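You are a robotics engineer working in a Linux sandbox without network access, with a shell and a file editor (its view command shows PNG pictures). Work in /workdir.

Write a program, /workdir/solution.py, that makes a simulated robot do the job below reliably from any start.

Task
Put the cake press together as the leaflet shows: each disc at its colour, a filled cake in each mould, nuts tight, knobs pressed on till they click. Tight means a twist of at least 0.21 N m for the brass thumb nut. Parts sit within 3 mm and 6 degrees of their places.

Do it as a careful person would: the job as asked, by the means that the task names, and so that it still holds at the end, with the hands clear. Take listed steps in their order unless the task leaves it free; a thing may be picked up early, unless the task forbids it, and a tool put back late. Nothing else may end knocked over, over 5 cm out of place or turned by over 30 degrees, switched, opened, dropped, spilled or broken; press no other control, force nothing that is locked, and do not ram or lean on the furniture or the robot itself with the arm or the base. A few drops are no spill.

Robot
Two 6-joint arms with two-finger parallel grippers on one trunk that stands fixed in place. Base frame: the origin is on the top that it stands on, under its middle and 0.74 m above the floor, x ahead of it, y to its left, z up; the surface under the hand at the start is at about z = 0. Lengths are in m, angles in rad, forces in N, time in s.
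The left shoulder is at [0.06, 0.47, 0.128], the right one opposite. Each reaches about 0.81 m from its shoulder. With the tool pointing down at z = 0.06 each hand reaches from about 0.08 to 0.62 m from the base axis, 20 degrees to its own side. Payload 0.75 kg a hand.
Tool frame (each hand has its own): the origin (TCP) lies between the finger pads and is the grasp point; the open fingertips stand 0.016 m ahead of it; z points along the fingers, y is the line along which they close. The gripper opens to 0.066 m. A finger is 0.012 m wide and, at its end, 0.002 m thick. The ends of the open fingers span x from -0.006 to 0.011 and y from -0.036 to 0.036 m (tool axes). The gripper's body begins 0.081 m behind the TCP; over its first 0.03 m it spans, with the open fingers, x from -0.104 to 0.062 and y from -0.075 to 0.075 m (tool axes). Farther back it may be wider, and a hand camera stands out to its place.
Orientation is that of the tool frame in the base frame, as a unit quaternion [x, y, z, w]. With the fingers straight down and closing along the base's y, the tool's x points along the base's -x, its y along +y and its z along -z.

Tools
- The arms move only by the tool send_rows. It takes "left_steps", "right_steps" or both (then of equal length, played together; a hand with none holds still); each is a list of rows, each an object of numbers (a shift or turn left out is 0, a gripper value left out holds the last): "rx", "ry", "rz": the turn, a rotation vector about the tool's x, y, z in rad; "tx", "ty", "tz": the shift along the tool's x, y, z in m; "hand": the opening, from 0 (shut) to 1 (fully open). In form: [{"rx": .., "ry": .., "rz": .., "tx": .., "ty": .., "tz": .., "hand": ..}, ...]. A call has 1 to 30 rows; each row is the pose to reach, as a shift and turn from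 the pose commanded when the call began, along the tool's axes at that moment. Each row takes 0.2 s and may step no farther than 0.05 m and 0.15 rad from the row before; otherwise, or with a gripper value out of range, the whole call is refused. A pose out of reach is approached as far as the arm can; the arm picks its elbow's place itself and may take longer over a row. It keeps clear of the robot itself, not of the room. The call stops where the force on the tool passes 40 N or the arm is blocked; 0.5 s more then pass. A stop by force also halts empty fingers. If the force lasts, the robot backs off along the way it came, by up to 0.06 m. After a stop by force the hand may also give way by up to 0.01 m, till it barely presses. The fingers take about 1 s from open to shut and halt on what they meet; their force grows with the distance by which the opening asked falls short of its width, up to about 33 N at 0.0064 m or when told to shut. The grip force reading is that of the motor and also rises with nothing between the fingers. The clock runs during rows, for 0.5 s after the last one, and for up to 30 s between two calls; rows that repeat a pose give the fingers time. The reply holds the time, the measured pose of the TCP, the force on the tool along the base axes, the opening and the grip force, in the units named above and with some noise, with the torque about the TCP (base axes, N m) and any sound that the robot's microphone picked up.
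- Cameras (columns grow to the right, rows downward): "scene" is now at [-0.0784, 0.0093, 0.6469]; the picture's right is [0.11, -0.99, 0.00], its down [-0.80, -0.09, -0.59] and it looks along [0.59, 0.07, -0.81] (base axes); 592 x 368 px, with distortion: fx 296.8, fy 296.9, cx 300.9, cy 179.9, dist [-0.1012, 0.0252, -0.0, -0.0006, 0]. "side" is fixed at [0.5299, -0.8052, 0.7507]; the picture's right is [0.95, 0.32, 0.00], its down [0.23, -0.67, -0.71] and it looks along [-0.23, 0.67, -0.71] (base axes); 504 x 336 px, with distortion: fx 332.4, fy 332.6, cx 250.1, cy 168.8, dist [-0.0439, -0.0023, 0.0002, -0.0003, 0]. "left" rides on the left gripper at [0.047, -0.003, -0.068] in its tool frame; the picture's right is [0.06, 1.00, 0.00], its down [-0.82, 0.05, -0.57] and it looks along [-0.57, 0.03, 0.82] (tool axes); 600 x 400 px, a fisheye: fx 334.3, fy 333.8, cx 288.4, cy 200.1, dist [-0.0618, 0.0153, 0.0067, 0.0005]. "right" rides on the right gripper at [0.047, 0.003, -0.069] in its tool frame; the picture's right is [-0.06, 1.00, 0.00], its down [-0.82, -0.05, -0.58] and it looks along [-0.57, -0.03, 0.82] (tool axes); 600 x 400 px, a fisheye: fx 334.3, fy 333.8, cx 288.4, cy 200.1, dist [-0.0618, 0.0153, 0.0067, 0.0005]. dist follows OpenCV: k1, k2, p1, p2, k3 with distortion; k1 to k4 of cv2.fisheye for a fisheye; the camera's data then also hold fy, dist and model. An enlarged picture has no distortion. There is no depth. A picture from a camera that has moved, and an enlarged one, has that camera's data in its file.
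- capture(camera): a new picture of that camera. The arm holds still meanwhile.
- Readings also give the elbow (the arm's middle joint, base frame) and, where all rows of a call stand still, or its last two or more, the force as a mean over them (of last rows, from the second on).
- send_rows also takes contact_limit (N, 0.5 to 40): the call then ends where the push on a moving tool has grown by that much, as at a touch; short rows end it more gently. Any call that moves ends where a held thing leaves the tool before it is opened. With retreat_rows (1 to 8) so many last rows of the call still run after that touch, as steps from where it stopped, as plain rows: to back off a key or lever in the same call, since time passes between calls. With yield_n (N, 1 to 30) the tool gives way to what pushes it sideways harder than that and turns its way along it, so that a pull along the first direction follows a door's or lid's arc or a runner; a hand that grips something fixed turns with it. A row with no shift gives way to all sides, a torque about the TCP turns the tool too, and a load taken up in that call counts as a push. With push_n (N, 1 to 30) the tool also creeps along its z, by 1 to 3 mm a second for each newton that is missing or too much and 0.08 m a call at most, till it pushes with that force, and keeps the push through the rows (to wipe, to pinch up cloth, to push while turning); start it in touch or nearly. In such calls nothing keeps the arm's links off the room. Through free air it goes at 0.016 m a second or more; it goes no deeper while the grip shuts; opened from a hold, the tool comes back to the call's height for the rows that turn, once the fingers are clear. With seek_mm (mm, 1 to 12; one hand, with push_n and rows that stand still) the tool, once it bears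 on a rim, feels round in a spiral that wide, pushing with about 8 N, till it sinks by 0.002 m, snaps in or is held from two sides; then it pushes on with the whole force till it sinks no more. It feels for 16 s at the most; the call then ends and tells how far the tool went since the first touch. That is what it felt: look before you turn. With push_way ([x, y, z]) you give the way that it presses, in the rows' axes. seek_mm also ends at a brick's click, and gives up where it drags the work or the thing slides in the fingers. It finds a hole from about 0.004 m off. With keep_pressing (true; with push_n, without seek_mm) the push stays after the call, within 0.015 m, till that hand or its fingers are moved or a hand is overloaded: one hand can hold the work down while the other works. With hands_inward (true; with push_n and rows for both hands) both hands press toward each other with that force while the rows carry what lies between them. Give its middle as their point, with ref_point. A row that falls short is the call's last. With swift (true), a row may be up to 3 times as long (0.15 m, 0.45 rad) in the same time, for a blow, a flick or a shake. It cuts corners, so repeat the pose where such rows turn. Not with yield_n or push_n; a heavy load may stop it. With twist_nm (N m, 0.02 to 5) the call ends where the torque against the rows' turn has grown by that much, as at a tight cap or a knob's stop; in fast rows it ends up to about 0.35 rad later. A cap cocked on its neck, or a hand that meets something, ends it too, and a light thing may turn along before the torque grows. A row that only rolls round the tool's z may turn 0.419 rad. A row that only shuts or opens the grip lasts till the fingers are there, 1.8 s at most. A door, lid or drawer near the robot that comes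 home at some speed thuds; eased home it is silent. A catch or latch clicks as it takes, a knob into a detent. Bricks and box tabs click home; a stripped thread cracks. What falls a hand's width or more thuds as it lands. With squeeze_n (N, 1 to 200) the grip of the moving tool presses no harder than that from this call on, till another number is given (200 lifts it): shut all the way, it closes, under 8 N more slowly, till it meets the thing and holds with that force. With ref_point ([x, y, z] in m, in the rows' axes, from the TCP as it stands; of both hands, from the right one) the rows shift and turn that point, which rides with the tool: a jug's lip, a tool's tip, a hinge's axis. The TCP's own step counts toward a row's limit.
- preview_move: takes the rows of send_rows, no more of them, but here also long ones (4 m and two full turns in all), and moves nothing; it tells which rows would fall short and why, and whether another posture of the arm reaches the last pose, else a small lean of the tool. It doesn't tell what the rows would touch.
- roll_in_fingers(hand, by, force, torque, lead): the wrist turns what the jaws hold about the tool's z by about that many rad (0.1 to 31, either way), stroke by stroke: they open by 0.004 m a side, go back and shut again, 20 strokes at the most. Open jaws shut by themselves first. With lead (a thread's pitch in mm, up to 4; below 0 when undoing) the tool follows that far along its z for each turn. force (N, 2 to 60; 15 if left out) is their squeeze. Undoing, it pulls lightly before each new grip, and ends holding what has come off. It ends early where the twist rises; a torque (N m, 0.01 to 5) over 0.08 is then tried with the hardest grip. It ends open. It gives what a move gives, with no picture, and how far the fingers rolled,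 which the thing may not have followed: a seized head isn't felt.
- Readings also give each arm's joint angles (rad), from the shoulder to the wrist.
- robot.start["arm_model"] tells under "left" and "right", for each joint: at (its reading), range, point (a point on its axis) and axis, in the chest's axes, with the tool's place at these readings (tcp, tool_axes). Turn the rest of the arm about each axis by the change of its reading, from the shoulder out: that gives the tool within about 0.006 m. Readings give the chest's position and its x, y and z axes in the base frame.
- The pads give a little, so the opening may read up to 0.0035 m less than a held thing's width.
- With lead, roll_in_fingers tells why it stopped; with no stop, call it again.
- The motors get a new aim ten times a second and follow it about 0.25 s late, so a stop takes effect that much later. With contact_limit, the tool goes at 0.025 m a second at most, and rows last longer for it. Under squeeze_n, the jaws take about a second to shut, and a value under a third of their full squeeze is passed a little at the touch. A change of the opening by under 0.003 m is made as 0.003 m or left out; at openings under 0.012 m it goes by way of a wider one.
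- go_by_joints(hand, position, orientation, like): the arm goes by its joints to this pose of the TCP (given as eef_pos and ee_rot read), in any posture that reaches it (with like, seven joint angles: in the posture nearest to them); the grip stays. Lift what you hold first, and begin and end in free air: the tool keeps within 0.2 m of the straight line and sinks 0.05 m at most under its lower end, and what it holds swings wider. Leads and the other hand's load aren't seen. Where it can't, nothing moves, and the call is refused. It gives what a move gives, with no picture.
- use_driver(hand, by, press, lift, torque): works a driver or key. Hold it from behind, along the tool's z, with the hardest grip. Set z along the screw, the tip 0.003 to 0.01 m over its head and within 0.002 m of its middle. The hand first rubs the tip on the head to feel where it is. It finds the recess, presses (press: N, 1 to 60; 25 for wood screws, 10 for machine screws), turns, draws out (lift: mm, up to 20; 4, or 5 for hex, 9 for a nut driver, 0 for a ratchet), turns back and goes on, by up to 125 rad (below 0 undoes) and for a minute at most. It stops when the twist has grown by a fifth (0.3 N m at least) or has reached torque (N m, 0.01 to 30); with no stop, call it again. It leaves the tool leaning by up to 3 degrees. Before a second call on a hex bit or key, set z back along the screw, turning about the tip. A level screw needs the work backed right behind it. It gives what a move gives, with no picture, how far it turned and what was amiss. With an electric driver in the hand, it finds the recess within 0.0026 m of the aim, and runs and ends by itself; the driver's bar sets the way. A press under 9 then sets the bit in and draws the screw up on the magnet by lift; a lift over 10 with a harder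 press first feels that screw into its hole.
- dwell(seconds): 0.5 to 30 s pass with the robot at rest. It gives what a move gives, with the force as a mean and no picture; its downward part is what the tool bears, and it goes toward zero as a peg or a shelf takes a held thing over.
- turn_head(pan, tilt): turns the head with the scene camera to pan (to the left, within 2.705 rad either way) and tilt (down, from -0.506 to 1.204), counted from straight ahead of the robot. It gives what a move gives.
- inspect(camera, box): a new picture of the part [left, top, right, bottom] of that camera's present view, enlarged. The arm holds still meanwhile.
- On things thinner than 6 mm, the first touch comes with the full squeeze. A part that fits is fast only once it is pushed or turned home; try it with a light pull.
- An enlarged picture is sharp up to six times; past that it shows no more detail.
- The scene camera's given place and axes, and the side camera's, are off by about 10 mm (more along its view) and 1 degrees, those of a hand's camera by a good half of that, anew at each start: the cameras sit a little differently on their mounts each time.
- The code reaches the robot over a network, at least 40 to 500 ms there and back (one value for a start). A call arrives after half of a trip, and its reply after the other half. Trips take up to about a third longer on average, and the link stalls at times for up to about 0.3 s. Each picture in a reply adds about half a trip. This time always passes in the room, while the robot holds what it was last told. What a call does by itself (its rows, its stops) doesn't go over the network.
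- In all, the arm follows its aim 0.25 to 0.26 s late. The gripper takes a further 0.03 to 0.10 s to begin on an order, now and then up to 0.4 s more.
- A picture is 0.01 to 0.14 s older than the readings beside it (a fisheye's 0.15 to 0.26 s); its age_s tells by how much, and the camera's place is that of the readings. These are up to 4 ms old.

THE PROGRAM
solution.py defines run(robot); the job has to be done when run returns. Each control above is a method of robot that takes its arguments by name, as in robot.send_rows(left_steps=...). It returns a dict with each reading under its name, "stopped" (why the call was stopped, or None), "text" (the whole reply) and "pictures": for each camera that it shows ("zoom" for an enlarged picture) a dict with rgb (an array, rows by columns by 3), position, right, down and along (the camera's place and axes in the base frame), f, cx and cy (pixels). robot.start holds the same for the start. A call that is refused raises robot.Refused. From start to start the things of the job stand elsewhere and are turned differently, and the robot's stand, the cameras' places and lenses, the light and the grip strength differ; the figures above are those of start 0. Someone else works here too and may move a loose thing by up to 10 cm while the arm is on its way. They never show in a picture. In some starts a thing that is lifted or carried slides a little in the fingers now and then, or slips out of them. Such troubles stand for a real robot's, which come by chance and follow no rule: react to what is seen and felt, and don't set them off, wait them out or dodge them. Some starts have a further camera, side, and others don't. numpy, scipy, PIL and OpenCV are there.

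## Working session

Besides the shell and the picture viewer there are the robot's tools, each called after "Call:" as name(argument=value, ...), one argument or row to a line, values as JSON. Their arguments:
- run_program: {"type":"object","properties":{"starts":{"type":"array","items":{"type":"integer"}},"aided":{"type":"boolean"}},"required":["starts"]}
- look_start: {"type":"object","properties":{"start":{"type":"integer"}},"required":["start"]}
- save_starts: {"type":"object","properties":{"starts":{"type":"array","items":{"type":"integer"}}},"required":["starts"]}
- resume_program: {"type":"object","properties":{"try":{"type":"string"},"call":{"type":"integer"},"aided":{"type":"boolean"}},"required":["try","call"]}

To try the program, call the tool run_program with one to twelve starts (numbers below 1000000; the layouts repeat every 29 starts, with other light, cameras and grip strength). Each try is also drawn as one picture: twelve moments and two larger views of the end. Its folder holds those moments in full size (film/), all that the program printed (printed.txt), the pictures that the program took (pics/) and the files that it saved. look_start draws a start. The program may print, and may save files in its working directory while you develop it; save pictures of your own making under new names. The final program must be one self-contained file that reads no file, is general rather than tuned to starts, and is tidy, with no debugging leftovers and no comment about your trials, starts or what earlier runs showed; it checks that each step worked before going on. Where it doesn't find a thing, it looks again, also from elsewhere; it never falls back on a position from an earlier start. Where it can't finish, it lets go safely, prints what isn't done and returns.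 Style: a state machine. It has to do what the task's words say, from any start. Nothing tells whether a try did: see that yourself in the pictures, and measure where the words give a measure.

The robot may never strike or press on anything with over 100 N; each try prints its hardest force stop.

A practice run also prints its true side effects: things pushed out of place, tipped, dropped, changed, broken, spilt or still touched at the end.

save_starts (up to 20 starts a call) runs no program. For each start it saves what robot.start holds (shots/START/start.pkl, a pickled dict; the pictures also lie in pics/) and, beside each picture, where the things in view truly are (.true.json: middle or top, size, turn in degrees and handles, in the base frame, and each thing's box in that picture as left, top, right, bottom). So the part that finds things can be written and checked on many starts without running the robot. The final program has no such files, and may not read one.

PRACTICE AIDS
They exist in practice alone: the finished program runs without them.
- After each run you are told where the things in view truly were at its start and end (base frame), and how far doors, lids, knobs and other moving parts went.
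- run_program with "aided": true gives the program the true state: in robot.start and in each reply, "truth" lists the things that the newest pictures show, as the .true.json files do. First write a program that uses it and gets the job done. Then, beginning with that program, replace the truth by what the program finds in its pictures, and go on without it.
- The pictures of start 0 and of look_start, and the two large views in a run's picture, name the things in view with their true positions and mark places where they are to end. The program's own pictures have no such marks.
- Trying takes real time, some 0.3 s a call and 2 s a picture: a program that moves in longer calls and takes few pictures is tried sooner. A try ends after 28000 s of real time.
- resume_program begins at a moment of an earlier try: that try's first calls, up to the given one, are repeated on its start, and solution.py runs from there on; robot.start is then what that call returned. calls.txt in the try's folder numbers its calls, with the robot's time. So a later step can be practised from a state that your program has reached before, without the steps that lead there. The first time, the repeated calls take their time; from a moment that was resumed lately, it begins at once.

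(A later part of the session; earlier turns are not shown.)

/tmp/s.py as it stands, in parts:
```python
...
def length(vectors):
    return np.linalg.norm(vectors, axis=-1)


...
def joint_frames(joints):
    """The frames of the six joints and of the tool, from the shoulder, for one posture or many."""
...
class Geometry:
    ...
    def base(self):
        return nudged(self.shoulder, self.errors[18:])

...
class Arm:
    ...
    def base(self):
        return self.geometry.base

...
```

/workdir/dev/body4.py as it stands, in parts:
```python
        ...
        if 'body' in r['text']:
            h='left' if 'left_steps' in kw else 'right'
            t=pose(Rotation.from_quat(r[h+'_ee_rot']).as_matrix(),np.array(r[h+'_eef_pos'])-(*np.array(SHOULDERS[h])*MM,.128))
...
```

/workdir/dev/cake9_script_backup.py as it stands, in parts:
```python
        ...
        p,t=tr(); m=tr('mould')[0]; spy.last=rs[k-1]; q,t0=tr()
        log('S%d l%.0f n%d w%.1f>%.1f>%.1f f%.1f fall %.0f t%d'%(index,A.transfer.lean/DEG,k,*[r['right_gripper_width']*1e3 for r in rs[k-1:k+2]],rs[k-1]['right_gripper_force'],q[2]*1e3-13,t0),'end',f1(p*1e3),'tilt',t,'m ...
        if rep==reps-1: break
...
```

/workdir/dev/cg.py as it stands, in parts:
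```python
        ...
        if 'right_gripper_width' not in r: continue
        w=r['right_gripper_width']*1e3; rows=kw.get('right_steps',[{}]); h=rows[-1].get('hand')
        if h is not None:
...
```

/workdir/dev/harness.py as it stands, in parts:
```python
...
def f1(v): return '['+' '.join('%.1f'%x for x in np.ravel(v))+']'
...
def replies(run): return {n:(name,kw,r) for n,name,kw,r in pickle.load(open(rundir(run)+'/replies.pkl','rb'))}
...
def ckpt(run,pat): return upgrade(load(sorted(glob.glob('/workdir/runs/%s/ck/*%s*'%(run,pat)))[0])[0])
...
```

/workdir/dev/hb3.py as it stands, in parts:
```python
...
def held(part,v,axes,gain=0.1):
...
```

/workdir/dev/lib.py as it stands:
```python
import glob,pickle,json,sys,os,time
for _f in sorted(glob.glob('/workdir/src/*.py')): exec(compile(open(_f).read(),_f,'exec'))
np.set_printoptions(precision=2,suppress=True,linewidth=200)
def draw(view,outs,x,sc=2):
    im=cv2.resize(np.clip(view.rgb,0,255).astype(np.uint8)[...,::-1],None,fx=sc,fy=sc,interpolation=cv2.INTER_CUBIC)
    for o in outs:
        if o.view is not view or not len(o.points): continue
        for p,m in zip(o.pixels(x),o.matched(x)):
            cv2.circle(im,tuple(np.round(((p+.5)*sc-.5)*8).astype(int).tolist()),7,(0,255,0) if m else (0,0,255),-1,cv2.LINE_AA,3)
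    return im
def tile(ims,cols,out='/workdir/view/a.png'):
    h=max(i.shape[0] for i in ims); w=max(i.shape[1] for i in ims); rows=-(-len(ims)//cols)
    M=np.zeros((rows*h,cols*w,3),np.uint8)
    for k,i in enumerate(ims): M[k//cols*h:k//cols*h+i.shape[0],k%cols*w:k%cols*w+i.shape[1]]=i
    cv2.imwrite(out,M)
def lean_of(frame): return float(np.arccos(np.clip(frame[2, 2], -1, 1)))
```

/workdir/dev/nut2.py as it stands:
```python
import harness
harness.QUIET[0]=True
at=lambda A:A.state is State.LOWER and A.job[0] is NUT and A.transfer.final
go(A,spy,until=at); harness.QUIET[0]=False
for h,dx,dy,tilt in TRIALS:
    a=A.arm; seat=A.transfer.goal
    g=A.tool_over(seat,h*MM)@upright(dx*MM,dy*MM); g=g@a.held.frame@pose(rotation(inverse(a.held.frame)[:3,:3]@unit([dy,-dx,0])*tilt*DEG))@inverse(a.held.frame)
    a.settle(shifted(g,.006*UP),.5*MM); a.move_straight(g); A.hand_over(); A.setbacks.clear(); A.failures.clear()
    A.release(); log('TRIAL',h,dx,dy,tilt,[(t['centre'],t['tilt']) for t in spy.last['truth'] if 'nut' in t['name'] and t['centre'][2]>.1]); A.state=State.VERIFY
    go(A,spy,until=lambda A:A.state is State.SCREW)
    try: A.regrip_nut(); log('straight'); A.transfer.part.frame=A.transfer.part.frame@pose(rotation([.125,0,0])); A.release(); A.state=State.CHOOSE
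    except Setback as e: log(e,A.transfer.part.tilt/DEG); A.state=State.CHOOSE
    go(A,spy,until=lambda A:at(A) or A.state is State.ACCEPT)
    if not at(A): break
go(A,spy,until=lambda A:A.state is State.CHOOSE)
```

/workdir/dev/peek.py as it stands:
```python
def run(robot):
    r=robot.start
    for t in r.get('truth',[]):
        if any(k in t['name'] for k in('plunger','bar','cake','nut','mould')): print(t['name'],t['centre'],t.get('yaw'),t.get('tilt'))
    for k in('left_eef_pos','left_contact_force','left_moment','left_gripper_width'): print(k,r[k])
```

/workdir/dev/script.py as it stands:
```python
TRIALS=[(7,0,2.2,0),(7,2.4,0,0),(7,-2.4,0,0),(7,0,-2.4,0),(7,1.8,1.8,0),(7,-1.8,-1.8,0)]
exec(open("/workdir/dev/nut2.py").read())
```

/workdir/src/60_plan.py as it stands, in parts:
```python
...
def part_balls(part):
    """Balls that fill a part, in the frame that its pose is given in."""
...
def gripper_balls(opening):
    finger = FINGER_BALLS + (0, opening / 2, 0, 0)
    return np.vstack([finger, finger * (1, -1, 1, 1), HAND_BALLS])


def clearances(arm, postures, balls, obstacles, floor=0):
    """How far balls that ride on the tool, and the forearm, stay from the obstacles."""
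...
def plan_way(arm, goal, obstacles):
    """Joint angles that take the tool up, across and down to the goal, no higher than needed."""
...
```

Call:
resume_program(
  try="037_start25",
  call=501,
  aided=true,
)

```text
start 25: the program ran to its end; ended at 1382 s after 167 calls; force stops 0; side effects: none; picture: runs/056_start25/film.png
truly, at the start (base frame, m): red pattern disc middle [0.375, 0.375, 0.007], turned -65.0 degrees; tall ring mould middle [0.285, 0.484, 0.025], turned 4.0 degrees; filled cake middle [0.283, -0.291, 0.017], turned -92.0 degrees; plunger middle [0.06, 0.096, 0.057], turned 83.0 degrees; yellow pattern disc middle [0.549, 0.3, 0.007], turned 170.0 degrees; tall ring mould middle [0.376, 0.468, 0.025], turned 160.0 degrees; filled cake middle [0.358, -0.294, 0.017], turned -22.0 degrees; plunger middle [0.389, -0.119, 0.057], turned -163.0 degrees; green pattern disc middle [0.246, 0.313, 0.007], turned 93.0 degrees; tall ring mould middle [0.55, 0.451, 0.025], turned 136.0 degrees; filled cake middle [0.433, -0.297, 0.017], turned 48.0 degrees; plunger middle [0.398, -0.007, 0.057], turned 116.0 degrees; guide bar middle [0.21, 0.059, 0.006], turned -89.0 degrees; black knob middle [0.082, 0.289, 0.014], turned 88.0 degrees; black knob middle [0.006, 0.286, 0.014], turned -85.0 degrees; black knob middle [0.217, 0.42, 0.014], turned -161.0 degrees
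truly, at the end (base frame, m): tall ring mould middle [0.3, -0.018, 0.041], turned -56.0 degrees; plunger middle [0.301, 0.147, 0.113], turned 119.0 degrees; tall ring mould middle [0.301, 0.147, 0.041], turned 101.0 degrees; plunger middle [0.301, -0.018, 0.113], turned -153.0 degrees; tall ring mould middle [0.299, 0.067, 0.041], turned 78.0 degrees; plunger middle [0.299, 0.066, 0.113], turned -84.0 degrees; guide bar middle [0.3, 0.065, 0.108], turned -90.0 degrees; black knob middle [0.082, 0.289, 0.014], turned 88.0 degrees; black knob middle [0.006, 0.286, 0.014], turned -85.0 degrees; black knob middle [0.217, 0.42, 0.014], turned -161.0 degrees; brass thumb nut middle [0.308, 0.198, 0.127], turned -100.0 degrees; brass thumb nut middle [0.123, -0.153, 0.009], turned 163.0 degrees; narrow steel tray middle [0.358, -0.294, 0.006], turned -92.0 degrees
Setback in CHOOSE: no nut can be taken
Setback in CHOOSE: no nut can be taken
Setback in CHOOSE: no nut can be taken
Setback in CHOOSE: no nut can be taken
Setback in CHOOSE: no nut can be taken
Setback in CHOOSE: no nut can be taken
Setback in CHOOSE: no nut can be taken
Not done: nut 1, nut 2, knob 1, knob 2, knob 3
```

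```bash
cd /workdir; grep -v -E " see nut|part_in_f|APPROACH|CARRY|ALIGN" runs/056*/log.txt | cut -c1-130 | tail -n +6
```

```text
  GRASP #511 t=991 cpu=0.0 w=29.0 part-goal [-193.5 -270.6 -99.6]
TRIAL 7 0 2.2 0 [([0.304, 0.205, 0.133], 13)]
    ov1 find_placed nut m=0.46 [3.1 0.4 2.3 -0.0 0.0 0.0]
    ov2 find_placed nut m=0.49 [3.1 0.0 1.4 -0.0 0.0 0.0]
    ov3 find_placed nut m=0.53 [2.8 0.3 1.0 -0.0 0.0 0.0]
  VERIFY #524 t=1013 cpu=0.4 part-goal [5.5 0.6 4.7] tilt 0.0 TRUE [4.6 2.1 10.0] tilt 13
    ov4 nut_on_stud nut m=0.10 [0.3 1.0 -2.2 -0.0 0.0 -0.0]
    ov5 nut_on_stud nut m=0.68 [1.0 -0.2 7.0 -119.7 272.8 -0.0]
the nut hangs askew on its stud 17.07135202154202
CHOOSE #532 t=1017 cpu=3.0 nut 0 left final from [300.4 202.8 125.8] lean 17 cost 6.2
    ov6 find_part nut m=0.57 [-0.1 0.7 0.1 0.0 -0.0 -0.0]
    ov7 find_part nut m=0.60 [-0.2 0.1 -0.1 0.0 0.0 -0.0]
  GRASP #539 t=1043 cpu=0.0 w=28.4 part-goal [0.2 1.1 27.0]
TRIAL 7 2.4 0 0 [([0.3, 0.203, 0.131], 0)]
    ov17 find_placed nut m=0.72 [1.8 -1.2 3.1 0.0 0.0 0.0]
  VERIFY #556 t=1063 cpu=0.1 part-goal [0.4 -0.1 6.9] tilt 0.0 TRUE [0.6 0.1 7.9] tilt 0
    ov18 nut_on_stud nut m=0.60 [-0.5 0.3 -0.9 -0.0 -0.0 0.0]
    ov19 nut_on_stud nut m=0.64 [-1.2 -0.9 -0.1 -57.7 47.3 0.0]
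straight
CHOOSE #563 t=1074 cpu=3.1 nut 0 left final from [298.8 203.2 120.0] lean 7 cost 5.1
    ov20 find_part nut m=0.66 [1.0 1.3 -0.1 -0.0 -0.0 -0.0]
    ov21 find_part nut m=0.58 [0.3 0.1 0.2 -0.0 -0.0 -0.0]
  GRASP #571 t=1100 cpu=0.0 w=28.4 part-goal [0.1 1.6 20.4]
TRIAL 7 -2.4 0 0 [([0.308, 0.198, 0.127], 55)]
    ov31 find_placed nut m=0.42 [6.1 -2.2 0.1 -0.0 0.0 0.0]
    ov32 find_placed nut m=0.38 [5.1 -1.1 0.3 -0.0 0.0 0.0]
    ov33 find_placed nut m=0.32 [5.0 -1.3 0.8 -0.0 0.0 0.0]
  VERIFY #588 t=1125 cpu=0.3 part-goal [8.0 -4.5 3.9] tilt 0.0 TRUE [8.6 -4.9 3.9] tilt 55
    ov34 nut_on_stud nut m=0.17 [0.3 -0.4 -10.0 0.0 0.0 0.0]
    ov35 nut_on_stud nut m=0.52 [4.1 -1.5 -0.0 336.4 371.7 0.0]
the nut hangs askew on its stud 28.723719403022816
CHOOSE #596 t=1129 cpu=2.8 nut 0 left final from [303.4 201.4 117.8] lean 29 cost 5.8
    ov36 find_part nut m=0.39 [0.9 1.9 0.0 -0.0 -0.0 0.0]
!! Setback in CHOOSE: no nut can be taken
CHOOSE #601 t=1146 cpu=42.8 
  RECOVER #601 t=1179 cpu=0.0 
  SURVEY #603 t=1186 cpu=1.7 
  CALIBRATE #614 t=1186 cpu=0.0 
  SEARCH #614 t=1186 cpu=0.0 
!! Setback in CHOOSE: no nut can be taken
CHOOSE #614 t=1186 cpu=39.5 
  RECOVER #614 t=1186 cpu=0.0 
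  SURVEY #614 t=1186 cpu=1.6 
  CALIBRATE #623 t=1186 cpu=0.0 
  SEARCH #623 t=1186 cpu=0.0 
!! Setback in CHOOSE: no nut can be taken
CHOOSE #623 t=1186 cpu=40.3 
  RECOVER #623 t=1186 cpu=0.0 
  SURVEY #623 t=1186 cpu=1.7 
  CALIBRATE #632 t=1186 cpu=0.0 
  SEARCH #632 t=1186 cpu=0.0 
!! Setback in CHOOSE: no nut can be taken
CHOOSE #632 t=1186 cpu=40.3 
  RECOVER #632 t=1186 cpu=0.0 
  SURVEY #632 t=1186 cpu=1.6 
  CALIBRATE #641 t=1186 cpu=0.0 
  SEARCH #641 t=1186 cpu=0.0 
!! Setback in CHOOSE: no nut can be taken
CHOOSE #641 t=1186 cpu=40.0 
  RECOVER #641 t=1186 cpu=0.0 
  SURVEY #641 t=1186 cpu=1.6 
  CALIBRATE #650 t=1186 cpu=0.0 
  SEARCH #650 t=1186 cpu=0.0 
!! Setback in CHOOSE: no nut can be taken
CHOOSE #650 t=1186 cpu=39.0 
  RECOVER #650 t=1186 cpu=0.0 
  SURVEY #650 t=1186 cpu=1.6 
  CALIBRATE #659 t=1186 cpu=0.0 
  SEARCH #659 t=1186 cpu=0.0 
!! Setback in CHOOSE: no nut can be taken
CHOOSE #659 t=1186 cpu=40.2 
  RECOVER #659 t=1186 cpu=0.0 
  SURVEY #659 t=1186 cpu=1.6 
  CALIBRATE #668 t=1186 cpu=0.0 
  SEARCH #668 t=1186 cpu=0.0 
CHOOSE #668 t=1186 cpu=0.0 
!! Not done: nut 1, nut 2, knob 1, knob 2, knob 3
  GIVE_UP #668 t=1186 cpu=0.0 
```

```bash
cd /workdir/dev; echo "go(A,spy)" > script.py
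```

```text
(no output)
```

Call:
run_program(
  starts=[101,15,17,20,22,23],
  aided=true,
)

```text
start 101: the program ran to its end; ended at 2011 s after 1023 calls; force stops 0; side effects: none; picture: runs/057_start101/film.png
truly, at the start (base frame, m): red pattern disc middle [0.41, 0.218, 0.007], turned -55.0 degrees; tall ring mould middle [0.317, 0.428, 0.025], turned 170.0 degrees; filled cake middle [0.267, -0.314, 0.017], turned -100.0 degrees; plunger middle [0.057, -0.253, 0.057], turned -93.0 degrees; yellow pattern disc middle [0.539, 0.314, 0.007], turned -112.0 degrees; tall ring mould middle [0.395, 0.542, 0.025], turned -169.0 degrees; filled cake middle [0.341, -0.328, 0.017], turned -30.0 degrees; plunger middle [0.369, -0.207, 0.057], turned -86.0 degrees; green pattern disc middle [0.295, 0.296, 0.007], turned 110.0 degrees; tall ring mould middle [0.516, 0.398, 0.025], turned 89.0 degrees; filled cake middle [0.415, -0.342, 0.017], turned 40.0 degrees; plunger middle [0.429, -0.083, 0.057], turned 114.0 degrees; guide bar middle [0.208, 0.065, 0.006], turned -90.0 degrees; black knob middle [0.148, 0.199, 0.014], turned -115.0 degrees; black knob middle [0.09, 0.337, 0.014], turned -64.0 degrees; black knob middle [0.213, 0.387, 0.014], turned 172.0 degrees
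truly, at the end (base frame, m): red pattern disc middle [0.3, 0.146, 0.023], turned -63.0 degrees; tall ring mould middle [0.3, 0.146, 0.041], turned 120.0 degrees; filled cake middle [0.302, 0.064, 0.043], turned -76.0 degrees; plunger middle [0.299, -0.018, 0.113], turned -124.0 degrees; yellow pattern disc middle [0.301, 0.066, 0.023], turned -83.0 degrees; tall ring mould middle [0.299, -0.018, 0.041], turned 121.0 degrees; filled cake middle [0.301, -0.018, 0.043], turned 9.0 degrees; plunger middle [0.3, 0.147, 0.113], turned -15.0 degrees; green pattern disc middle [0.3, -0.017, 0.023], turned 61.0 degrees; tall ring mould middle [0.3, 0.065, 0.041], turned 37.0 degrees; filled cake middle [0.302, 0.145, 0.043], turned -101.0 degrees; plunger middle [0.3, 0.066, 0.113], turned 164.0 degrees; guide bar middle [0.3, 0.064, 0.108], turned -90.0 degrees; black knob middle [0.3, 0.147, 0.171], turned -75.0 degrees; black knob middle [0.299, -0.018, 0.171], turned -93.0 degrees; black knob middle [0.3, 0.066, 0.171], turned 153.0 degrees
Setback in APPROACH: the nut is not where it was

start 15: the program ran to its end; ended at 2038 s after 968 calls; force stops 0; side effects: none; picture: runs/057_start15/film.png
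truly, at the start (base frame, m): red pattern disc middle [0.397, 0.206, 0.007], turned -142.0 degrees; tall ring mould middle [0.296, 0.283, 0.025], turned 134.0 degrees; filled cake middle [0.304, -0.49, 0.017], turned -59.0 degrees; plunger middle [0.597, -0.302, 0.057], turned 1.0 degrees; yellow pattern disc middle [0.418, 0.064, 0.007], turned -30.0 degrees; tall ring mould middle [0.394, 0.307, 0.025], turned -103.0 degrees; filled cake middle [0.369, -0.452, 0.017], turned 11.0 degrees; plunger middle [0.422, -0.155, 0.057], turned -99.0 degrees; green pattern disc middle [0.302, 0.191, 0.007], turned -47.0 degrees; tall ring mould middle [0.538, 0.288, 0.025], turned -115.0 degrees; filled cake middle [0.433, -0.414, 0.017], turned 81.0 degrees; plunger middle [0.358, -0.29, 0.057], turned -79.0 degrees; guide bar middle [0.14, -0.006, 0.006], turned -99.0 degrees; black knob middle [0.046, 0.157, 0.014], turned 156.0 degrees; black knob middle [0.104, 0.292, 0.014], turned 22.0 degrees; black knob middle [0.183, 0.341, 0.014], turned -34.0 degrees
truly, at the end (base frame, m): red pattern disc middle [0.3, 0.048, 0.023], turned -153.0 degrees; tall ring mould middle [0.3, -0.035, 0.041], turned -36.0 degrees; filled cake middle [0.3, -0.116, 0.043], turned 10.0 degrees; plunger middle [0.3, -0.117, 0.113], turned -38.0 degrees; yellow pattern disc middle [0.299, -0.036, 0.023], turned -38.0 degrees; tall ring mould middle [0.301, -0.117, 0.041], turned -154.0 degrees; filled cake middle [0.301, 0.044, 0.043], turned 71.0 degrees; plunger middle [0.3, 0.047, 0.113], turned -80.0 degrees; green pattern disc middle [0.301, -0.117, 0.023], turned -125.0 degrees; tall ring mould middle [0.3, 0.047, 0.041], turned -155.0 degrees; filled cake middle [0.301, -0.035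, 0.043], turned 137.0 degrees; plunger middle [0.301, -0.035, 0.113], turned -51.0 degrees; guide bar middle [0.3, -0.035, 0.108], turned -90.0 degrees; black knob middle [0.3, 0.047, 0.171], turned -165.0 degrees; black knob middle [0.3, -0.117, 0.171], turned -26.0 degrees; black knob middle [0.301, -0.035, 0.171], turned -98.0 degrees

start 17: the program ran to its end; ended at 1753 s after 949 calls; force stops 0; side effects: press cake is still touched; picture: runs/057_start17/film.png
truly, at the start (base frame, m): red pattern disc middle [0.38, 0.146, 0.007], turned -67.0 degrees; tall ring mould middle [0.267, 0.316, 0.025], turned -127.0 degrees; filled cake middle [0.234, -0.44, 0.017], turned -106.0 degrees; plunger middle [0.207, -0.295, 0.057], turned 84.0 degrees; yellow pattern disc middle [0.531, 0.187, 0.007], turned -109.0 degrees; tall ring mould middle [0.344, 0.45, 0.025], turned 55.0 degrees; filled cake middle [0.306, -0.46, 0.017], turned -36.0 degrees; plunger middle [0.411, -0.275, 0.057], turned 7.0 degrees; green pattern disc middle [0.267, 0.202, 0.007], turned 152.0 degrees; tall ring mould middle [0.454, 0.316, 0.025], turned 168.0 degrees; filled cake middle [0.378, -0.481, 0.017], turned 34.0 degrees; plunger middle [0.384, -0.188, 0.057], turned -170.0 degrees; guide bar middle [0.207, -0.028, 0.006], turned -90.0 degrees; black knob middle [0.109, 0.13, 0.014], turned 129.0 degrees; black knob middle [0.167, 0.195, 0.014], turned -5.0 degrees; black knob middle [0.155, 0.283, 0.014], turned 112.0 degrees
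truly, at the end (base frame, m): red pattern disc middle [0.3, 0.048, 0.023], turned -96.0 degrees; tall ring mould middle [0.3, -0.035, 0.041], turned 64.0 degrees; filled cake middle [0.234, -0.443, 0.017], turned -111.0 degrees; plunger middle [0.207, -0.295, 0.057], turned 84.0 degrees; yellow pattern disc middle [0.3, -0.035, 0.023], turned -139.0 degrees; tall ring mould middle [0.301, -0.117, 0.041], turned -46.0 degrees; filled cake middle [0.279, -0.501, 0.273], turned -37.0 degrees; plunger middle [0.374, -0.291, 0.057], turned -35.0 degrees; green pattern disc middle [0.3, -0.117, 0.023], turned 83.0 degrees; tall ring mould middle [0.3, 0.047, 0.041], turned 128.0 degrees; filled cake middle [0.375, -0.495, 0.017], turned 30.0 degrees; plunger middle [0.359, -0.213, 0.057], turned 151.0 degrees; guide bar middle [0.207, -0.028, 0.006], turned -90.0 degrees; black knob middle [0.109, 0.13, 0.014], turned 129.0 degrees; black knob middle [0.167, 0.195, 0.014], turned -5.0 degrees; black knob middle [0.155, 0.283, 0.014], turned 112.0 degrees
Setback in APPROACH: the disc is not where it was
Setback in VERIFY_CAKE: the cake does not lie right in its mould
Setback in VERIFY_CAKE: the cake does not lie right in its mould
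Setback in VERIFY_CAKE: the cake does not lie right in its mould
Setback in VERIFY_CAKE: the cake does not lie right in its mould
Setback in VERIFY_CAKE: the cake does not lie right in its mould
Setback in VERIFY_CAKE: the cake does not lie right in its mould
Setback in VERIFY_CAKE: the cake does not lie right in its mould
Setback in VERIFY_CAKE: the cake does not lie right in its mould
Not done: cake 1, cake 2, cake 3, plunger 1, plunger 2, plunger 3, bar 1, nut 1, nut 2, knob 1, knob 2, knob 3

start 20: the program ran to its end; ended at 1639 s after 944 calls; force stops 0; side effects: press cake is still touched; picture: runs/057_start20/film.png
truly, at the start (base frame, m): red pattern disc middle [0.388, 0.285, 0.007], turned 10.0 degrees; tall ring mould middle [0.359, 0.514, 0.025], turned 132.0 degrees; filled cake middle [0.274, -0.336, 0.017], turned -101.0 degrees; plunger middle [0.565, -0.296, 0.057], turned 50.0 degrees; yellow pattern disc middle [0.425, 0.186, 0.007], turned -19.0 degrees; tall ring mould middle [0.367, 0.373, 0.025], turned -88.0 degrees; filled cake middle [0.347, -0.35, 0.017], turned -31.0 degrees; plunger middle [0.217, -0.188, 0.057], turned -67.0 degrees; green pattern disc middle [0.282, 0.297, 0.007], turned 77.0 degrees; tall ring mould middle [0.638, 0.388, 0.025], turned 5.0 degrees; filled cake middle [0.421, -0.365, 0.017], turned 39.0 degrees; plunger middle [0.557, -0.201, 0.057], turned 108.0 degrees; guide bar middle [0.422, -0.037, 0.006], turned -89.0 degrees; black knob middle [0.211, 0.298, 0.014], turned -121.0 degrees; black knob middle [0.13, 0.288, 0.014], turned -79.0 degrees; black knob middle [0.227, 0.445, 0.014], turned -85.0 degrees
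truly, at the end (base frame, m): red pattern disc middle [0.3, 0.147, 0.023], turned 2.0 degrees; tall ring mould middle [0.3, 0.147, 0.041], turned 61.0 degrees; filled cake middle [0.299, 0.149, 0.043], turned 115.0 degrees; plunger middle [0.565, -0.296, 0.057], turned 50.0 degrees; yellow pattern disc middle [0.3, 0.066, 0.023], turned -32.0 degrees; tall ring mould middle [0.3, 0.065, 0.041], turned -128.0 degrees; filled cake middle [0.278, -0.5, 0.272], turned -54.0 degrees; plunger middle [0.217, -0.188, 0.057], turned -67.0 degrees; green pattern disc middle [0.3, -0.018, 0.023], turned 27.0 degrees; tall ring mould middle [0.3, -0.018, 0.041], turned -25.0 degrees; filled cake middle [0.421, -0.365, 0.017], turned 39.0 degrees; plunger middle [0.557, -0.201, 0.057], turned 108.0 degrees; guide bar middle [0.422, -0.037, 0.006], turned -89.0 degrees; black knob middle [0.211, 0.298, 0.014], turned -121.0 degrees; black knob middle [0.13, 0.288, 0.014], turned -79.0 degrees; black knob middle [0.227, 0.445, 0.014], turned -85.0 degrees
Setback in APPROACH: the disc is not where it was
Setback in VERIFY_CAKE: the cake does not lie right in its mould
Setback in VERIFY_CAKE: the cake does not lie right in its mould
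Setback in VERIFY_CAKE: the cake does not lie right in its mould
Setback in VERIFY_CAKE: the cake does not lie right in its mould
Setback in VERIFY_CAKE: the cake does not lie right in its mould
Setback in VERIFY_CAKE: the cake does not lie right in its mould
Setback in VERIFY_CAKE: the cake does not lie right in its mould
Setback in VERIFY_CAKE: the cake does not lie right in its mould
Not done: cake 2, cake 3, plunger 1, plunger 2, plunger 3, bar 1, nut 1, nut 2, knob 1, knob 2, knob 3

start 22: the program ran to its end; ended at 2112 s after 927 calls; force stops 0; side effects: none; picture: runs/057_start22/film.png
truly, at the start (base frame, m): red pattern disc middle [0.404, 0.202, 0.007], turned -111.0 degrees; tall ring mould middle [0.337, 0.393, 0.025], turned 175.0 degrees; filled cake middle [0.278, -0.442, 0.017], turned -63.0 degrees; plunger middle [0.403, 0.072, 0.057], turned -32.0 degrees; yellow pattern disc middle [0.454, 0.303, 0.007], turned 58.0 degrees; tall ring mould middle [0.355, 0.295, 0.025], turned -117.0 degrees; filled cake middle [0.345, -0.408, 0.017], turned 7.0 degrees; plunger middle [0.398, -0.24, 0.057], turned -41.0 degrees; green pattern disc middle [0.234, 0.177, 0.007], turned -167.0 degrees; tall ring mould middle [0.499, 0.395, 0.025], turned -131.0 degrees; filled cake middle [0.411, -0.374, 0.017], turned 77.0 degrees; plunger middle [0.408, -0.076, 0.057], turned -82.0 degrees; guide bar middle [0.195, -0.044, 0.006], turned -86.0 degrees; black knob middle [0.117, 0.035, 0.014], turned -5.0 degrees; black knob middle [0.092, 0.214, 0.014], turned 130.0 degrees; black knob middle [0.313, 0.186, 0.014], turned 70.0 degrees
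truly, at the end (base frame, m): red pattern disc middle [0.299, 0.047, 0.023], turned 18.0 degrees; tall ring mould middle [0.301, -0.117, 0.041], turned 88.0 degrees; filled cake middle [0.3, -0.035, 0.043], turned -16.0 degrees; plunger middle [0.3, 0.047, 0.113], turned -45.0 degrees; yellow pattern disc middle [0.3, -0.036, 0.023], turned 18.0 degrees; tall ring mould middle [0.299, 0.047, 0.041], turned -147.0 degrees; filled cake middle [0.301, 0.048, 0.043], turned 56.0 degrees; plunger middle [0.301, -0.037, 0.113], turned -10.0 degrees; green pattern disc middle [0.301, -0.118, 0.023], turned -167.0 degrees; tall ring mould middle [0.301, -0.036, 0.041], turned 169.0 degrees; filled cake middle [0.302, -0.115, 0.043], turned 119.0 degrees; plunger middle [0.3, -0.116, 0.113], turned -72.0 degrees; guide bar middle [0.3, -0.035, 0.108], turned -90.0 degrees; black knob middle [0.301, -0.037, 0.171], turned -16.0 degrees; black knob middle [0.3, 0.047, 0.171], turned 151.0 degrees; black knob middle [0.3, -0.116, 0.171], turned -2.0 degrees

start 23: the program ran to its end; ended at 926 s after 481 calls; force stops 0; side effects: none; picture: runs/057_start23/film.png
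truly, at the start (base frame, m): red pattern disc middle [0.324, 0.206, 0.007], turned 163.0 degrees; tall ring mould middle [0.222, 0.417, 0.025], turned -89.0 degrees; filled cake middle [0.215, -0.351, 0.017], turned -91.0 degrees; plunger middle [0.133, -0.228, 0.057], turned 43.0 degrees; yellow pattern disc middle [0.406, 0.21, 0.007], turned -162.0 degrees; tall ring mould middle [0.374, 0.306, 0.025], turned -76.0 degrees; filled cake middle [0.29, -0.353, 0.017], turned -21.0 degrees; plunger middle [0.233, -0.226, 0.057], turned -109.0 degrees; green pattern disc middle [0.288, 0.309, 0.007], turned -126.0 degrees; tall ring mould middle [0.528, 0.316, 0.025], turned 23.0 degrees; filled cake middle [0.365, -0.354, 0.017], turned 49.0 degrees; plunger middle [0.419, -0.235, 0.057], turned -20.0 degrees; guide bar middle [0.377, -0.025, 0.006], turned -99.0 degrees; black knob middle [0.112, 0.215, 0.014], turned 42.0 degrees; black knob middle [0.059, 0.304, 0.014], turned -89.0 degrees; black knob middle [0.187, 0.354, 0.014], turned -87.0 degrees
truly, at the end (base frame, m): red pattern disc middle [0.249, 0.096, 0.023], turned 125.0 degrees; tall ring mould middle [0.249, 0.096, 0.041], turned -130.0 degrees; filled cake middle [0.252, 0.017, 0.043], turned -63.0 degrees; plunger middle [0.133, -0.228, 0.057], turned 43.0 degrees; yellow pattern disc middle [0.251, 0.015, 0.023], turned 165.0 degrees; tall ring mould middle [0.148, -0.062, 0.029], turned -91.0 degrees; filled cake middle [0.113, -0.063, 0.017], turned 177.0 degrees; plunger middle [0.233, -0.226, 0.057], turned -109.0 degrees; green pattern disc middle [0.174, -0.063, 0.028], turned -98.0 degrees; tall ring mould middle [0.251, 0.016, 0.041], turned -44.0 degrees; filled cake middle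 [0.251, 0.097, 0.043], turned 99.0 degrees; plunger middle [0.396, -0.249, 0.057], turned -15.0 degrees; guide bar middle [0.377, -0.025, 0.006], turned -99.0 degrees; black knob middle [0.112, 0.215, 0.014], turned 42.0 degrees; black knob middle [0.059, 0.304, 0.014], turned -89.0 degrees; black knob middle [0.187, 0.354, 0.014], turned -87.0 degrees
Setback in ALIGN: the right hand does not get where it should
Setback in ALIGN: the right hand does not get where it should
Setback in LOWER: the right hand does not get where it should
Setback in LOWER: the right hand does not get where it should
Setback in ALIGN: the right hand does not get where it should
Setback in ALIGN: the right hand does not get where it should
Setback in ALIGN: the right hand does not get where it should
Setback in ALIGN: the right hand does not get where it should
Setback in ALIGN: the right hand does not get where it should
Setback in ALIGN: the right hand does not get where it should
Setback in ALIGN: the right hand does not get where it should
Not done: plunger 1, plunger 2, plunger 3, bar 1, nut 1, nut 2, knob 1, knob 2, knob 3
```

```bash
cd /workdir/dev
cat sk.py; python sk.py 057
```

```text
"""sk.py RUN: cake height at release and landing"""
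from harness import *
for d in sorted(glob.glob('/workdir/runs/%s*'%sys.argv[1])):
    run=d.split('/')[-1]; R=replies(run); out=[]
    for f in sorted(glob.glob(d+'/ck/*SINK_CAKE*')):
        A=load(f)[0]; n=int(os.path.basename(f)[:4]); seat=A.transfer.goal[:3,3]; h=A.arm.hand
        def tr(k,name='cake'):
            c=sorted([x for x in R[k][2].get('truth') or [] if name in x['name']],key=lambda x:length(np.array(x['centre'])[:2]-seat[:2]))
            return (np.array(c[0]['centre'])-(.0007,0,0)-seat,c[0]['tilt']) if c else (np.zeros(3)*np.nan,-1)
        k=[k for k in range(n+1,n+9) if k in R and 'squeeze_n' in R[k][1]]
        if not k: continue
        k=k[0]
        out.append('l%.0f n%d w%.0f>%.0f fall %.0f>%.0f t%d mz%.0f'%(180-lean_of(A.arm.tool)/DEG,k-n-1,R[k-1][2][h+'_gripper_width']*1e3,R[k][2][h+'_gripper_width']*1e3,tr(k-1)[0][2]*1e3-13,tr(k)[0][2]*1e3-13,tr(k+1)[1],tr(k+1,'mould')[0][2]*1e3-11))
    print(run[9:],' | '.join(out))
101 l30 n3 w41>42 fall 19>-0 t0 mz0 | l10 n1 w41>44 fall 15>-0 t0 mz0 | l0 n2 w41>42 fall 15>-0 t0 mz0
15 l10 n1 w40>42 fall 17>-0 t0 mz0 | l0 n1 w41>41 fall 16>16 t1 mz0 | l0 n1 w41>44 fall 16>-0 t0 mz0
17 l10 n1 w41>41 fall 17>17 t0 mz0
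20 l30 n3 w41>43 fall 17>6 t0 mz0 | l10 n1 w41>41 fall 16>16 t0 mz0
22 l10 n1 w42>42 fall 15>-0 t0 mz0 | l0 n2 w40>42 fall 16>-0 t0 mz0 | l1 n2 w41>43 fall 16>-0 t0 mz0
23 l20 n1 w41>43 fall 17>-0 t0 mz0 | l0 n3 w42>43 fall 15>-0 t0 mz0 | l0 n1 w42>44 fall 15>-0 t0 mz0
```

```bash
cd /workdir/dev; python sum.py 057_start23 7 120 | head -20 | cut -c1-600
```

```text
#208 cake 0 r l20 c3.0: w=41.3 SINK_CAKE#230 t=492 [1.9 0.8 0.0] tilt 0.0 TRUE [2.3 1.2 0.0] tilt 0 CENTRE_CAKE#242 t=512 [-0.2 -0.2 0.0] tilt 0.0 TRUE [1.3 0.2 0.0] tilt 0
#254 cake 1 r l0 c0.0: w=41.6 SINK_CAKE#279 t=586 [-1.3 2.3 0.0] tilt 0.0 TRUE [-0.7 2.2 0.0] tilt 0 CENTRE_CAKE#289 t=610 [-0.3 1.5 0.0] tilt 0.0 TRUE [0.3 1.2 0.0] tilt 0
#303 cake 2 r l0 c0.0: w=41.9 SINK_CAKE#319 t=659 [-2.9 2.0 0.0] tilt 0.0 TRUE [-2.6 1.2 0.0] tilt 0 CENTRE_CAKE#327 t=678 [-1.3 1.3 0.0] tilt 0.0 TRUE [-0.6 0.2 0.0] tilt 0 CENTRE_CAKE#338 t=699 [-1.2 1.2 0.0] tilt 0.0 TRUE [-0.6 0.2 0.0] tilt 0
#350 plunger 0 r RELAY l0 c4.0: w=10.7 ov133:part0.45 ov134:part0.45
   !! ALIGN: the right hand does not get where it should ov136:part0.43 ov137:part0.43 ov138:part0.49 ov139:part0.44 ov140:part0.45
   !! ALIGN: the right hand does not get where it should ov142:part0.46 ov143:part0.48 ov145:part0.34 ov146:part0.32
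   !! LOWER: the right hand does not get where it should ov148:part0.27 ov149:part0.39 ov151:part0.43 ov152:part0.41
   !! LOWER: the right hand does not get where it should ov154:part0.22 ov155:part0.24 ov157:part0.31 ov158:part0.37
   !! ALIGN: the right hand does not get where it should ov160:part0.34 ov161:part0.36 ov163:part0.24 ov164:part0.24 ov165:part0.47
   !! ALIGN: the right hand does not get where it should ov166:part0.24 ov167:part0.27 ov168:part0.40 ov169:part0.29 ov170:part0.33 ov171:part0.39
   !! ALIGN: the right hand does not get where it should ov172:part0.31 ov173:part0.33 ov174:part0.36 ov175:part0.28 ov176:part0.24 ov177:part0.41
   !! ALIGN: the right hand does not get where it should ov178:part0.35 ov179:part0.35 ov180:part0.41 ov181:part0.29 ov182:part0.29 ov183:part0.41
   !! ALIGN: the right hand does not get where it should ov184:part0.27 ov185:part0.32 ov186:part0.39 ov187:part0.21 ov188:part0.20 ov189:part0.37
   !! ALIGN: the right hand does not get where it should ov190:part0.20 ov191:part0.24 ov192:part0.42 ov193:part0.21 ov194:part0.24 ov195:part0.35
   !! ALIGN: the right hand does not get where it should
   !! Not done: plunger 1, plunger 2, plunger 3, bar 1, nut 1, nut 2, knob 1, knob 2, knob 3 GIVE_UP#477
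```

```bash
cd /workdir/dev; cat > tr.py <<'E'
"""tr.py RUN a b x y names: truth of things nearest to (x,y) mm for each call"""
from harness import *
R=replies(sys.argv[1]); c=np.array(sys.argv[4:6],float)*MM
for n in range(int(sys.argv[2]),int(sys.argv[3])+1):
    name,kw,r=R[n]
    if name in('capture','inspect'): continue
    h=kw.get('hand') or ('left' if 'left_steps' in kw else 'right'); rows=kw.get(h+'_steps',[{}]); o=rows[-1].get('hand')
    out='%d %s n%d %s z%.0f w%.1f g%.1f'%(n,h[0],len(rows),'ask %.1f'%(o*66) if o is not None else '',r[h+'_eef_pos'][2]*1e3,r[h+'_gripper_width']*1e3,r[h+'_gripper_force'])
    for k in sys.argv[6:]:
        T=[t for t in r.get('truth') or [] if k in t['name']]
        if T: t=min(T,key=lambda t:length(t['centre'][:2]-c)); out+=' %s %d,%d,%d/%d'%(k,*np.round((np.array(t['centre'])-(*c,0))*1e3),t['tilt'])
    print(out)
E
python tr.py 057_start23 336 353 250 -67 mould cake disc; python tr.py 057_start15 $(ls ../runs/057_start15/ck | grep SINK | sed -n 2p | cut -c2-4) $(( $(ls ../runs/057_start15/ck | grep SINK | sed -n 2p | cut -c2-4) + 10 )) 300 -35 mould cake;  python tr.py 057_start20 $(ls ../runs/057_start20/ck | grep SINK | sed -n 2p | cut -c2-4) $(( $(ls ../runs/057_start20/ck | grep SINK | sed -n 2p | cut -c2-4) + 5 )) 300 65 mould cake
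```

```text
336 r n1  z106 w66.0 g0.1 mould 1,-1,41/0 cake -1,0,43/0 disc 1,-1,23/0
337 r n8  z130 w66.0 g0.1 mould 1,-1,41/0 cake -1,0,43/0 disc 1,-1,23/0
339 r n11  z64 w66.0 g0.0 mould 1,-1,41/0 cake -1,0,43/0 disc 1,-1,23/0
340 r n4 ask 0.0 z64 w56.9 g32.4 mould 1,-1,41/0 cake -1,0,43/0 disc 1,-1,23/0
341 r n4  z65 w56.9 g32.8 mould 1,-2,42/0 cake -1,0,43/0 disc 0,-1,23/0
342 r n3  z65 w56.9 g33.2 mould 1,-1,42/1 cake -1,0,43/0 disc 1,-1,23/0
343 r n4  z64 w56.9 g32.9 mould 1,-1,41/0 cake -1,0,43/0 disc 1,-1,23/0
344 r n4  z64 w56.9 g33.2 mould 1,-1,41/0 cake -1,0,43/0 disc 1,-1,23/0
345 r n2 ask 66.0 z64 w66.0 g0.1 mould 1,-1,41/0 cake -1,0,43/0 disc 1,-1,23/0
346 r n10  z106 w66.0 g0.0 mould 1,-1,41/0 cake -1,0,43/0 disc 1,-1,23/0
347 r n2 ask 66.0 z106 w66.0 g0.0 mould 1,-1,41/0 cake -1,0,43/0 disc 1,-1,23/0
348 r n1  z106 w66.0 g0.0 mould 1,-1,41/0 cake -1,0,43/0 disc 1,-1,23/0
349 r n8  z132 w66.0 g0.1 mould 1,-1,41/0 cake -1,0,43/0 disc 1,-1,23/0
351 r n2 ask 25.9 z133 w26.0 g0.0 mould 1,-1,41/0 cake -1,0,43/0 disc 1,-1,23/0
352 r n1  z133 w26.0 g0.1 mould 1,-1,41/0 cake -1,0,43/0 disc 1,-1,23/0
353 r n17  z155 w26.0 g0.1 mould 1,-1,41/0 cake -1,0,43/0 disc 1,-1,23/0
321 r n8  z77 w40.7 g4.3 mould 0,1,41/0 cake 1,1,59/1
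322 r n2 ask 42.7 z77 w40.9 g0.1 mould 0,0,41/0 cake 1,0,59/1
323 r n4 ask 0.0 z77 w39.6 g5.4 mould 0,0,41/0 cake 1,0,59/1
324 r n8  z103 w39.6 g5.9 mould 0,0,41/0 cake 0,-1,84/1
325 r n2 ask 66.0 z103 w65.5 g0.0 mould -1,1,41/0 cake 1,1,43/0
326 r n1  z103 w65.5 g0.0 mould -1,1,41/0 cake 1,1,43/0
327 r n9  z136 w65.5 g0.1 mould -1,1,41/0 cake 1,1,43/0
329 r n11  z66 w65.5 g0.0 mould -1,1,41/0 cake 1,1,43/0
330 r n4 ask 0.0 z66 w56.8 g32.8 mould 0,0,41/0 cake 1,1,43/0
291 r n4  z98 w41.3 g4.4 mould -1,0,41/0 cake -1,0,81/0
292 r n8  z76 w41.3 g3.9 mould -2,0,41/0 cake -1,0,59/0
293 r n2 ask 43.3 z76 w41.3 g0.0 mould -2,0,41/0 cake -1,0,59/0
294 r n4 ask 0.0 z76 w40.3 g5.8 mould -2,0,41/0 cake -1,0,59/0
295 r n8  z99 w40.3 g5.9 mould -2,0,41/0 cake -1,0,82/0
296 r n1  z99 w40.3 g5.8 mould -2,0,41/0 cake -1,0,82/0
```

```bash
cd /workdir/dev; python tr.py 057_start23 353 368 200 -100 mould plunger; grep -A22 "^CHOOSE #350" ../runs/057_start23/log.txt | cut -c1-140; cat ov.py | head -12
```

```text
353 r n17  z155 w26.0 g0.1 mould 51,32,41/0 plunger 33,-126,57/0
355 r n7  z136 w26.0 g0.1 mould 51,32,41/0 plunger 33,-126,57/0
356 r n4  z135 w26.0 g0.0 mould 51,32,41/0 plunger 33,-126,57/0
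358 r n11  z76 w26.0 g0.1 mould 51,32,41/0 plunger 33,-126,57/0
359 r n4 ask 0.0 z76 w10.7 g32.8 mould 51,32,41/0 plunger 33,-126,57/0
360 r n7  z90 w10.7 g33.1 mould 51,32,41/0 plunger 33,-126,57/0
362 r n1  z90 w10.7 g32.5 mould 51,32,41/0 plunger 33,-126,57/0
363 r n26  z109 w10.7 g33.0 mould -52,38,29/90 plunger -55,109,57/1
365 r n6  z109 w10.7 g33.7 mould -52,38,29/90 plunger -55,113,58/2
366 r n6  z109 w10.7 g32.9 mould -52,38,29/90 plunger -56,113,58/2
367 r n6  z108 w10.7 g33.2 mould -52,38,29/90 plunger -56,112,58/1
368 r n6  z108 w10.7 g33.0 mould -52,38,29/90 plunger -56,112,57/1
CHOOSE #350 t=699 cpu=7.2 plunger 0 right to [140.0 10.0] from [417.9 -234.6 -0.0] lean 0 cost 4.0
    ov128 find_part plunger m=0.82 [0.4 -0.6 -0.2 -0.0 -0.0 -0.0]
    ov129 find_part plunger m=0.75 [-0.2 0.2 -0.3 -0.0 -0.0 0.0]
  APPROACH #350 t=718 cpu=0.3 
  GRASP #357 t=725 cpu=0.0 w=10.7 part-goal [277.5 -245.6 13.6]
    ov130 part_in_fingers plunger m=0.73 [0.5 -0.0 -0.0 -0.0 -0.0 0.0]
    ov131 part_in_fingers plunger m=0.76 [-0.1 -0.2 0.8 0.1 -45.2 -0.0]
    ov132 part_in_fingers plunger m=0.77 [-0.1 -0.2 0.8 -0.6 -40.6 0.0]
  CARRY #360 t=733 cpu=0.4 w=10.7 part-goal [4.3 1.3 33.4]
    ov133 part_in_fingers plunger m=0.45 [1.8 -0.0 0.0 -0.0 -0.0 0.0]
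    ov134 part_in_fingers plunger m=0.45 [2.6 -0.2 0.0 0.5 27.8 -0.0]
    ov135 part_in_fingers plunger m=0.55 [2.7 -0.1 10.3 -0.0 0.3 0.0]
!! Setback in ALIGN: the right hand does not get where it should
  ALIGN #363 t=743 cpu=0.2 w=10.7 part-goal [3.9 4.5 21.5]
  RECOVER #369 t=744 cpu=0.0 w=10.7 part-goal [4.2 4.7 21.5]
    ov136 part_in_fingers plunger m=0.43 [4.3 -0.0 -0.0 -0.0 0.0 0.0]
    ov137 part_in_fingers plunger m=0.43 [4.4 -0.2 1.1 0.4 41.4 -0.0]
    ov138 part_in_fingers plunger m=0.49 [4.7 -0.2 7.1 1.0 42.0 -0.0]
  CARRY #370 t=748 cpu=0.1 w=10.7 part-goal [1.0 2.0 32.4]
    ov139 part_in_fingers plunger m=0.44 [3.8 -0.0 0.0 -0.0 0.0 -0.0]
    ov140 part_in_fingers plunger m=0.45 [4.0 -0.2 0.5 0.7 34.8 -0.0]
    ov141 part_in_fingers plunger m=0.51 [4.9 -0.2 9.8 1.8 38.5 -0.0]
!! Setback in ALIGN: the right hand does not get where it should
import sys,glob; sys.path.insert(0,'/workdir/dev')
from lib import *
ims=[]
for n in sys.argv[2:]:
    s,_,k=n.rpartition(':'); d=glob.glob('/workdir/runs/%s'%sys.argv[1]+('_start'+s if s else '*'))[0]
    im=cv2.imread(glob.glob(f'{d}/pics/{int(k[1:]):03d}_*.png')[0] if k[0]=='p' else f'{d}/ov/{k}.jpg'); cv2.putText(im,n,(5,20),0,.7,(0,255,255),2); ims.append(im)
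tile(ims,min(len(ims),3 if len(ims)!=4 else 2))
```

```bash
cd /workdir/dev; python - <<'E'
from harness import *
A=ckpt('057_start23','0360_CARRY'); B=ckpt('057_start23','0363_ALIGN'); a=A.arm; a.held=B.arm.held
for k,t in A.bench.seated.items(): print(k[0].name,k[1],f1(t.place*1e3),end='; ')
way=plan_way(a,B.stance.gate,A.bench.things); T=a.base@joint_frames(way)[:,6]
balls=np.vstack([gripper_balls(a.opening),part_balls(a.held)]); c=clearances(a,way,balls,A.bench.things)
print()
for t,x in list(zip(T,c))[10:-10:2]: print(f1((t@a.held.frame)[:3,3]*1e3),'%.0f'%(x*1e3),end=' | ')
R=replies('057_start23'); rows=R[363][1]['right_steps']; print(); print([f1(np.array([r['tx'],r['ty'],r['tz']])*1e3) for r in rows[::3]])
E
```

```text
disc 0 [249.1 97.3 15.5]; disc 1 [249.4 15.0 15.8]; disc 2 [250.1 -66.8 15.5]; mould 0 [249.1 96.0 15.3]; mould 1 [250.3 13.9 15.5]; mould 2 [250.5 -67.9 15.4]; cake 0 [249.5 96.6 30.0]; cake 1 [249.4 16.3 30.0]; cake 2 [248.4 -66.0 30.0]; 
[417.1 -235.8 78.5] 32 | [417.1 -235.8 85.0] 32 | [410.2 -220.2 85.3] 32 | [402.5 -204.7 85.5] 32 | [394.2 -189.5 85.8] 32 | [385.2 -174.6 85.9] 32 | [375.5 -159.9 86.1] 32 | [365.1 -145.6 86.3] 32 | [354.1 -131.7 86.4] 32 | [342.4 -118.1 86.4] 32 | [330.1 -105.0 86.5] 32 | [317.2 -92.3 86.5] 27 | [303.6 -80.0 86.5] 22 | [289.5 -68.3 86.5] 22 | [274.8 -57.1 86.4] 22 | [259.6 -46.5 86.3] 21 | [243.9 -36.5 86.2] 21 | [227.7 -27.1 86.1] 21 | [211.0 -18.3 85.9] 21 | [193.8 -10.2 85.7] 22 | [176.3 -2.7 85.5] 30 | [158.3 4.0 85.3] 32 | [140.0 10.0 85.0] 32 | [140.0 10.0 79.5] 32 | 
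['[-2.2 1.2 -13.3]', '[-2.0 0.1 -48.9]', '[-6.0 34.7 -66.3]', '[-1.1 123.6 -69.6]', '[24.9 217.1 -73.2]', '[68.0 299.5 -76.5]', '[113.3 359.1 -76.9]', '[115.1 356.1 -25.0]', '[115.5 356.4 -14.8]']
```

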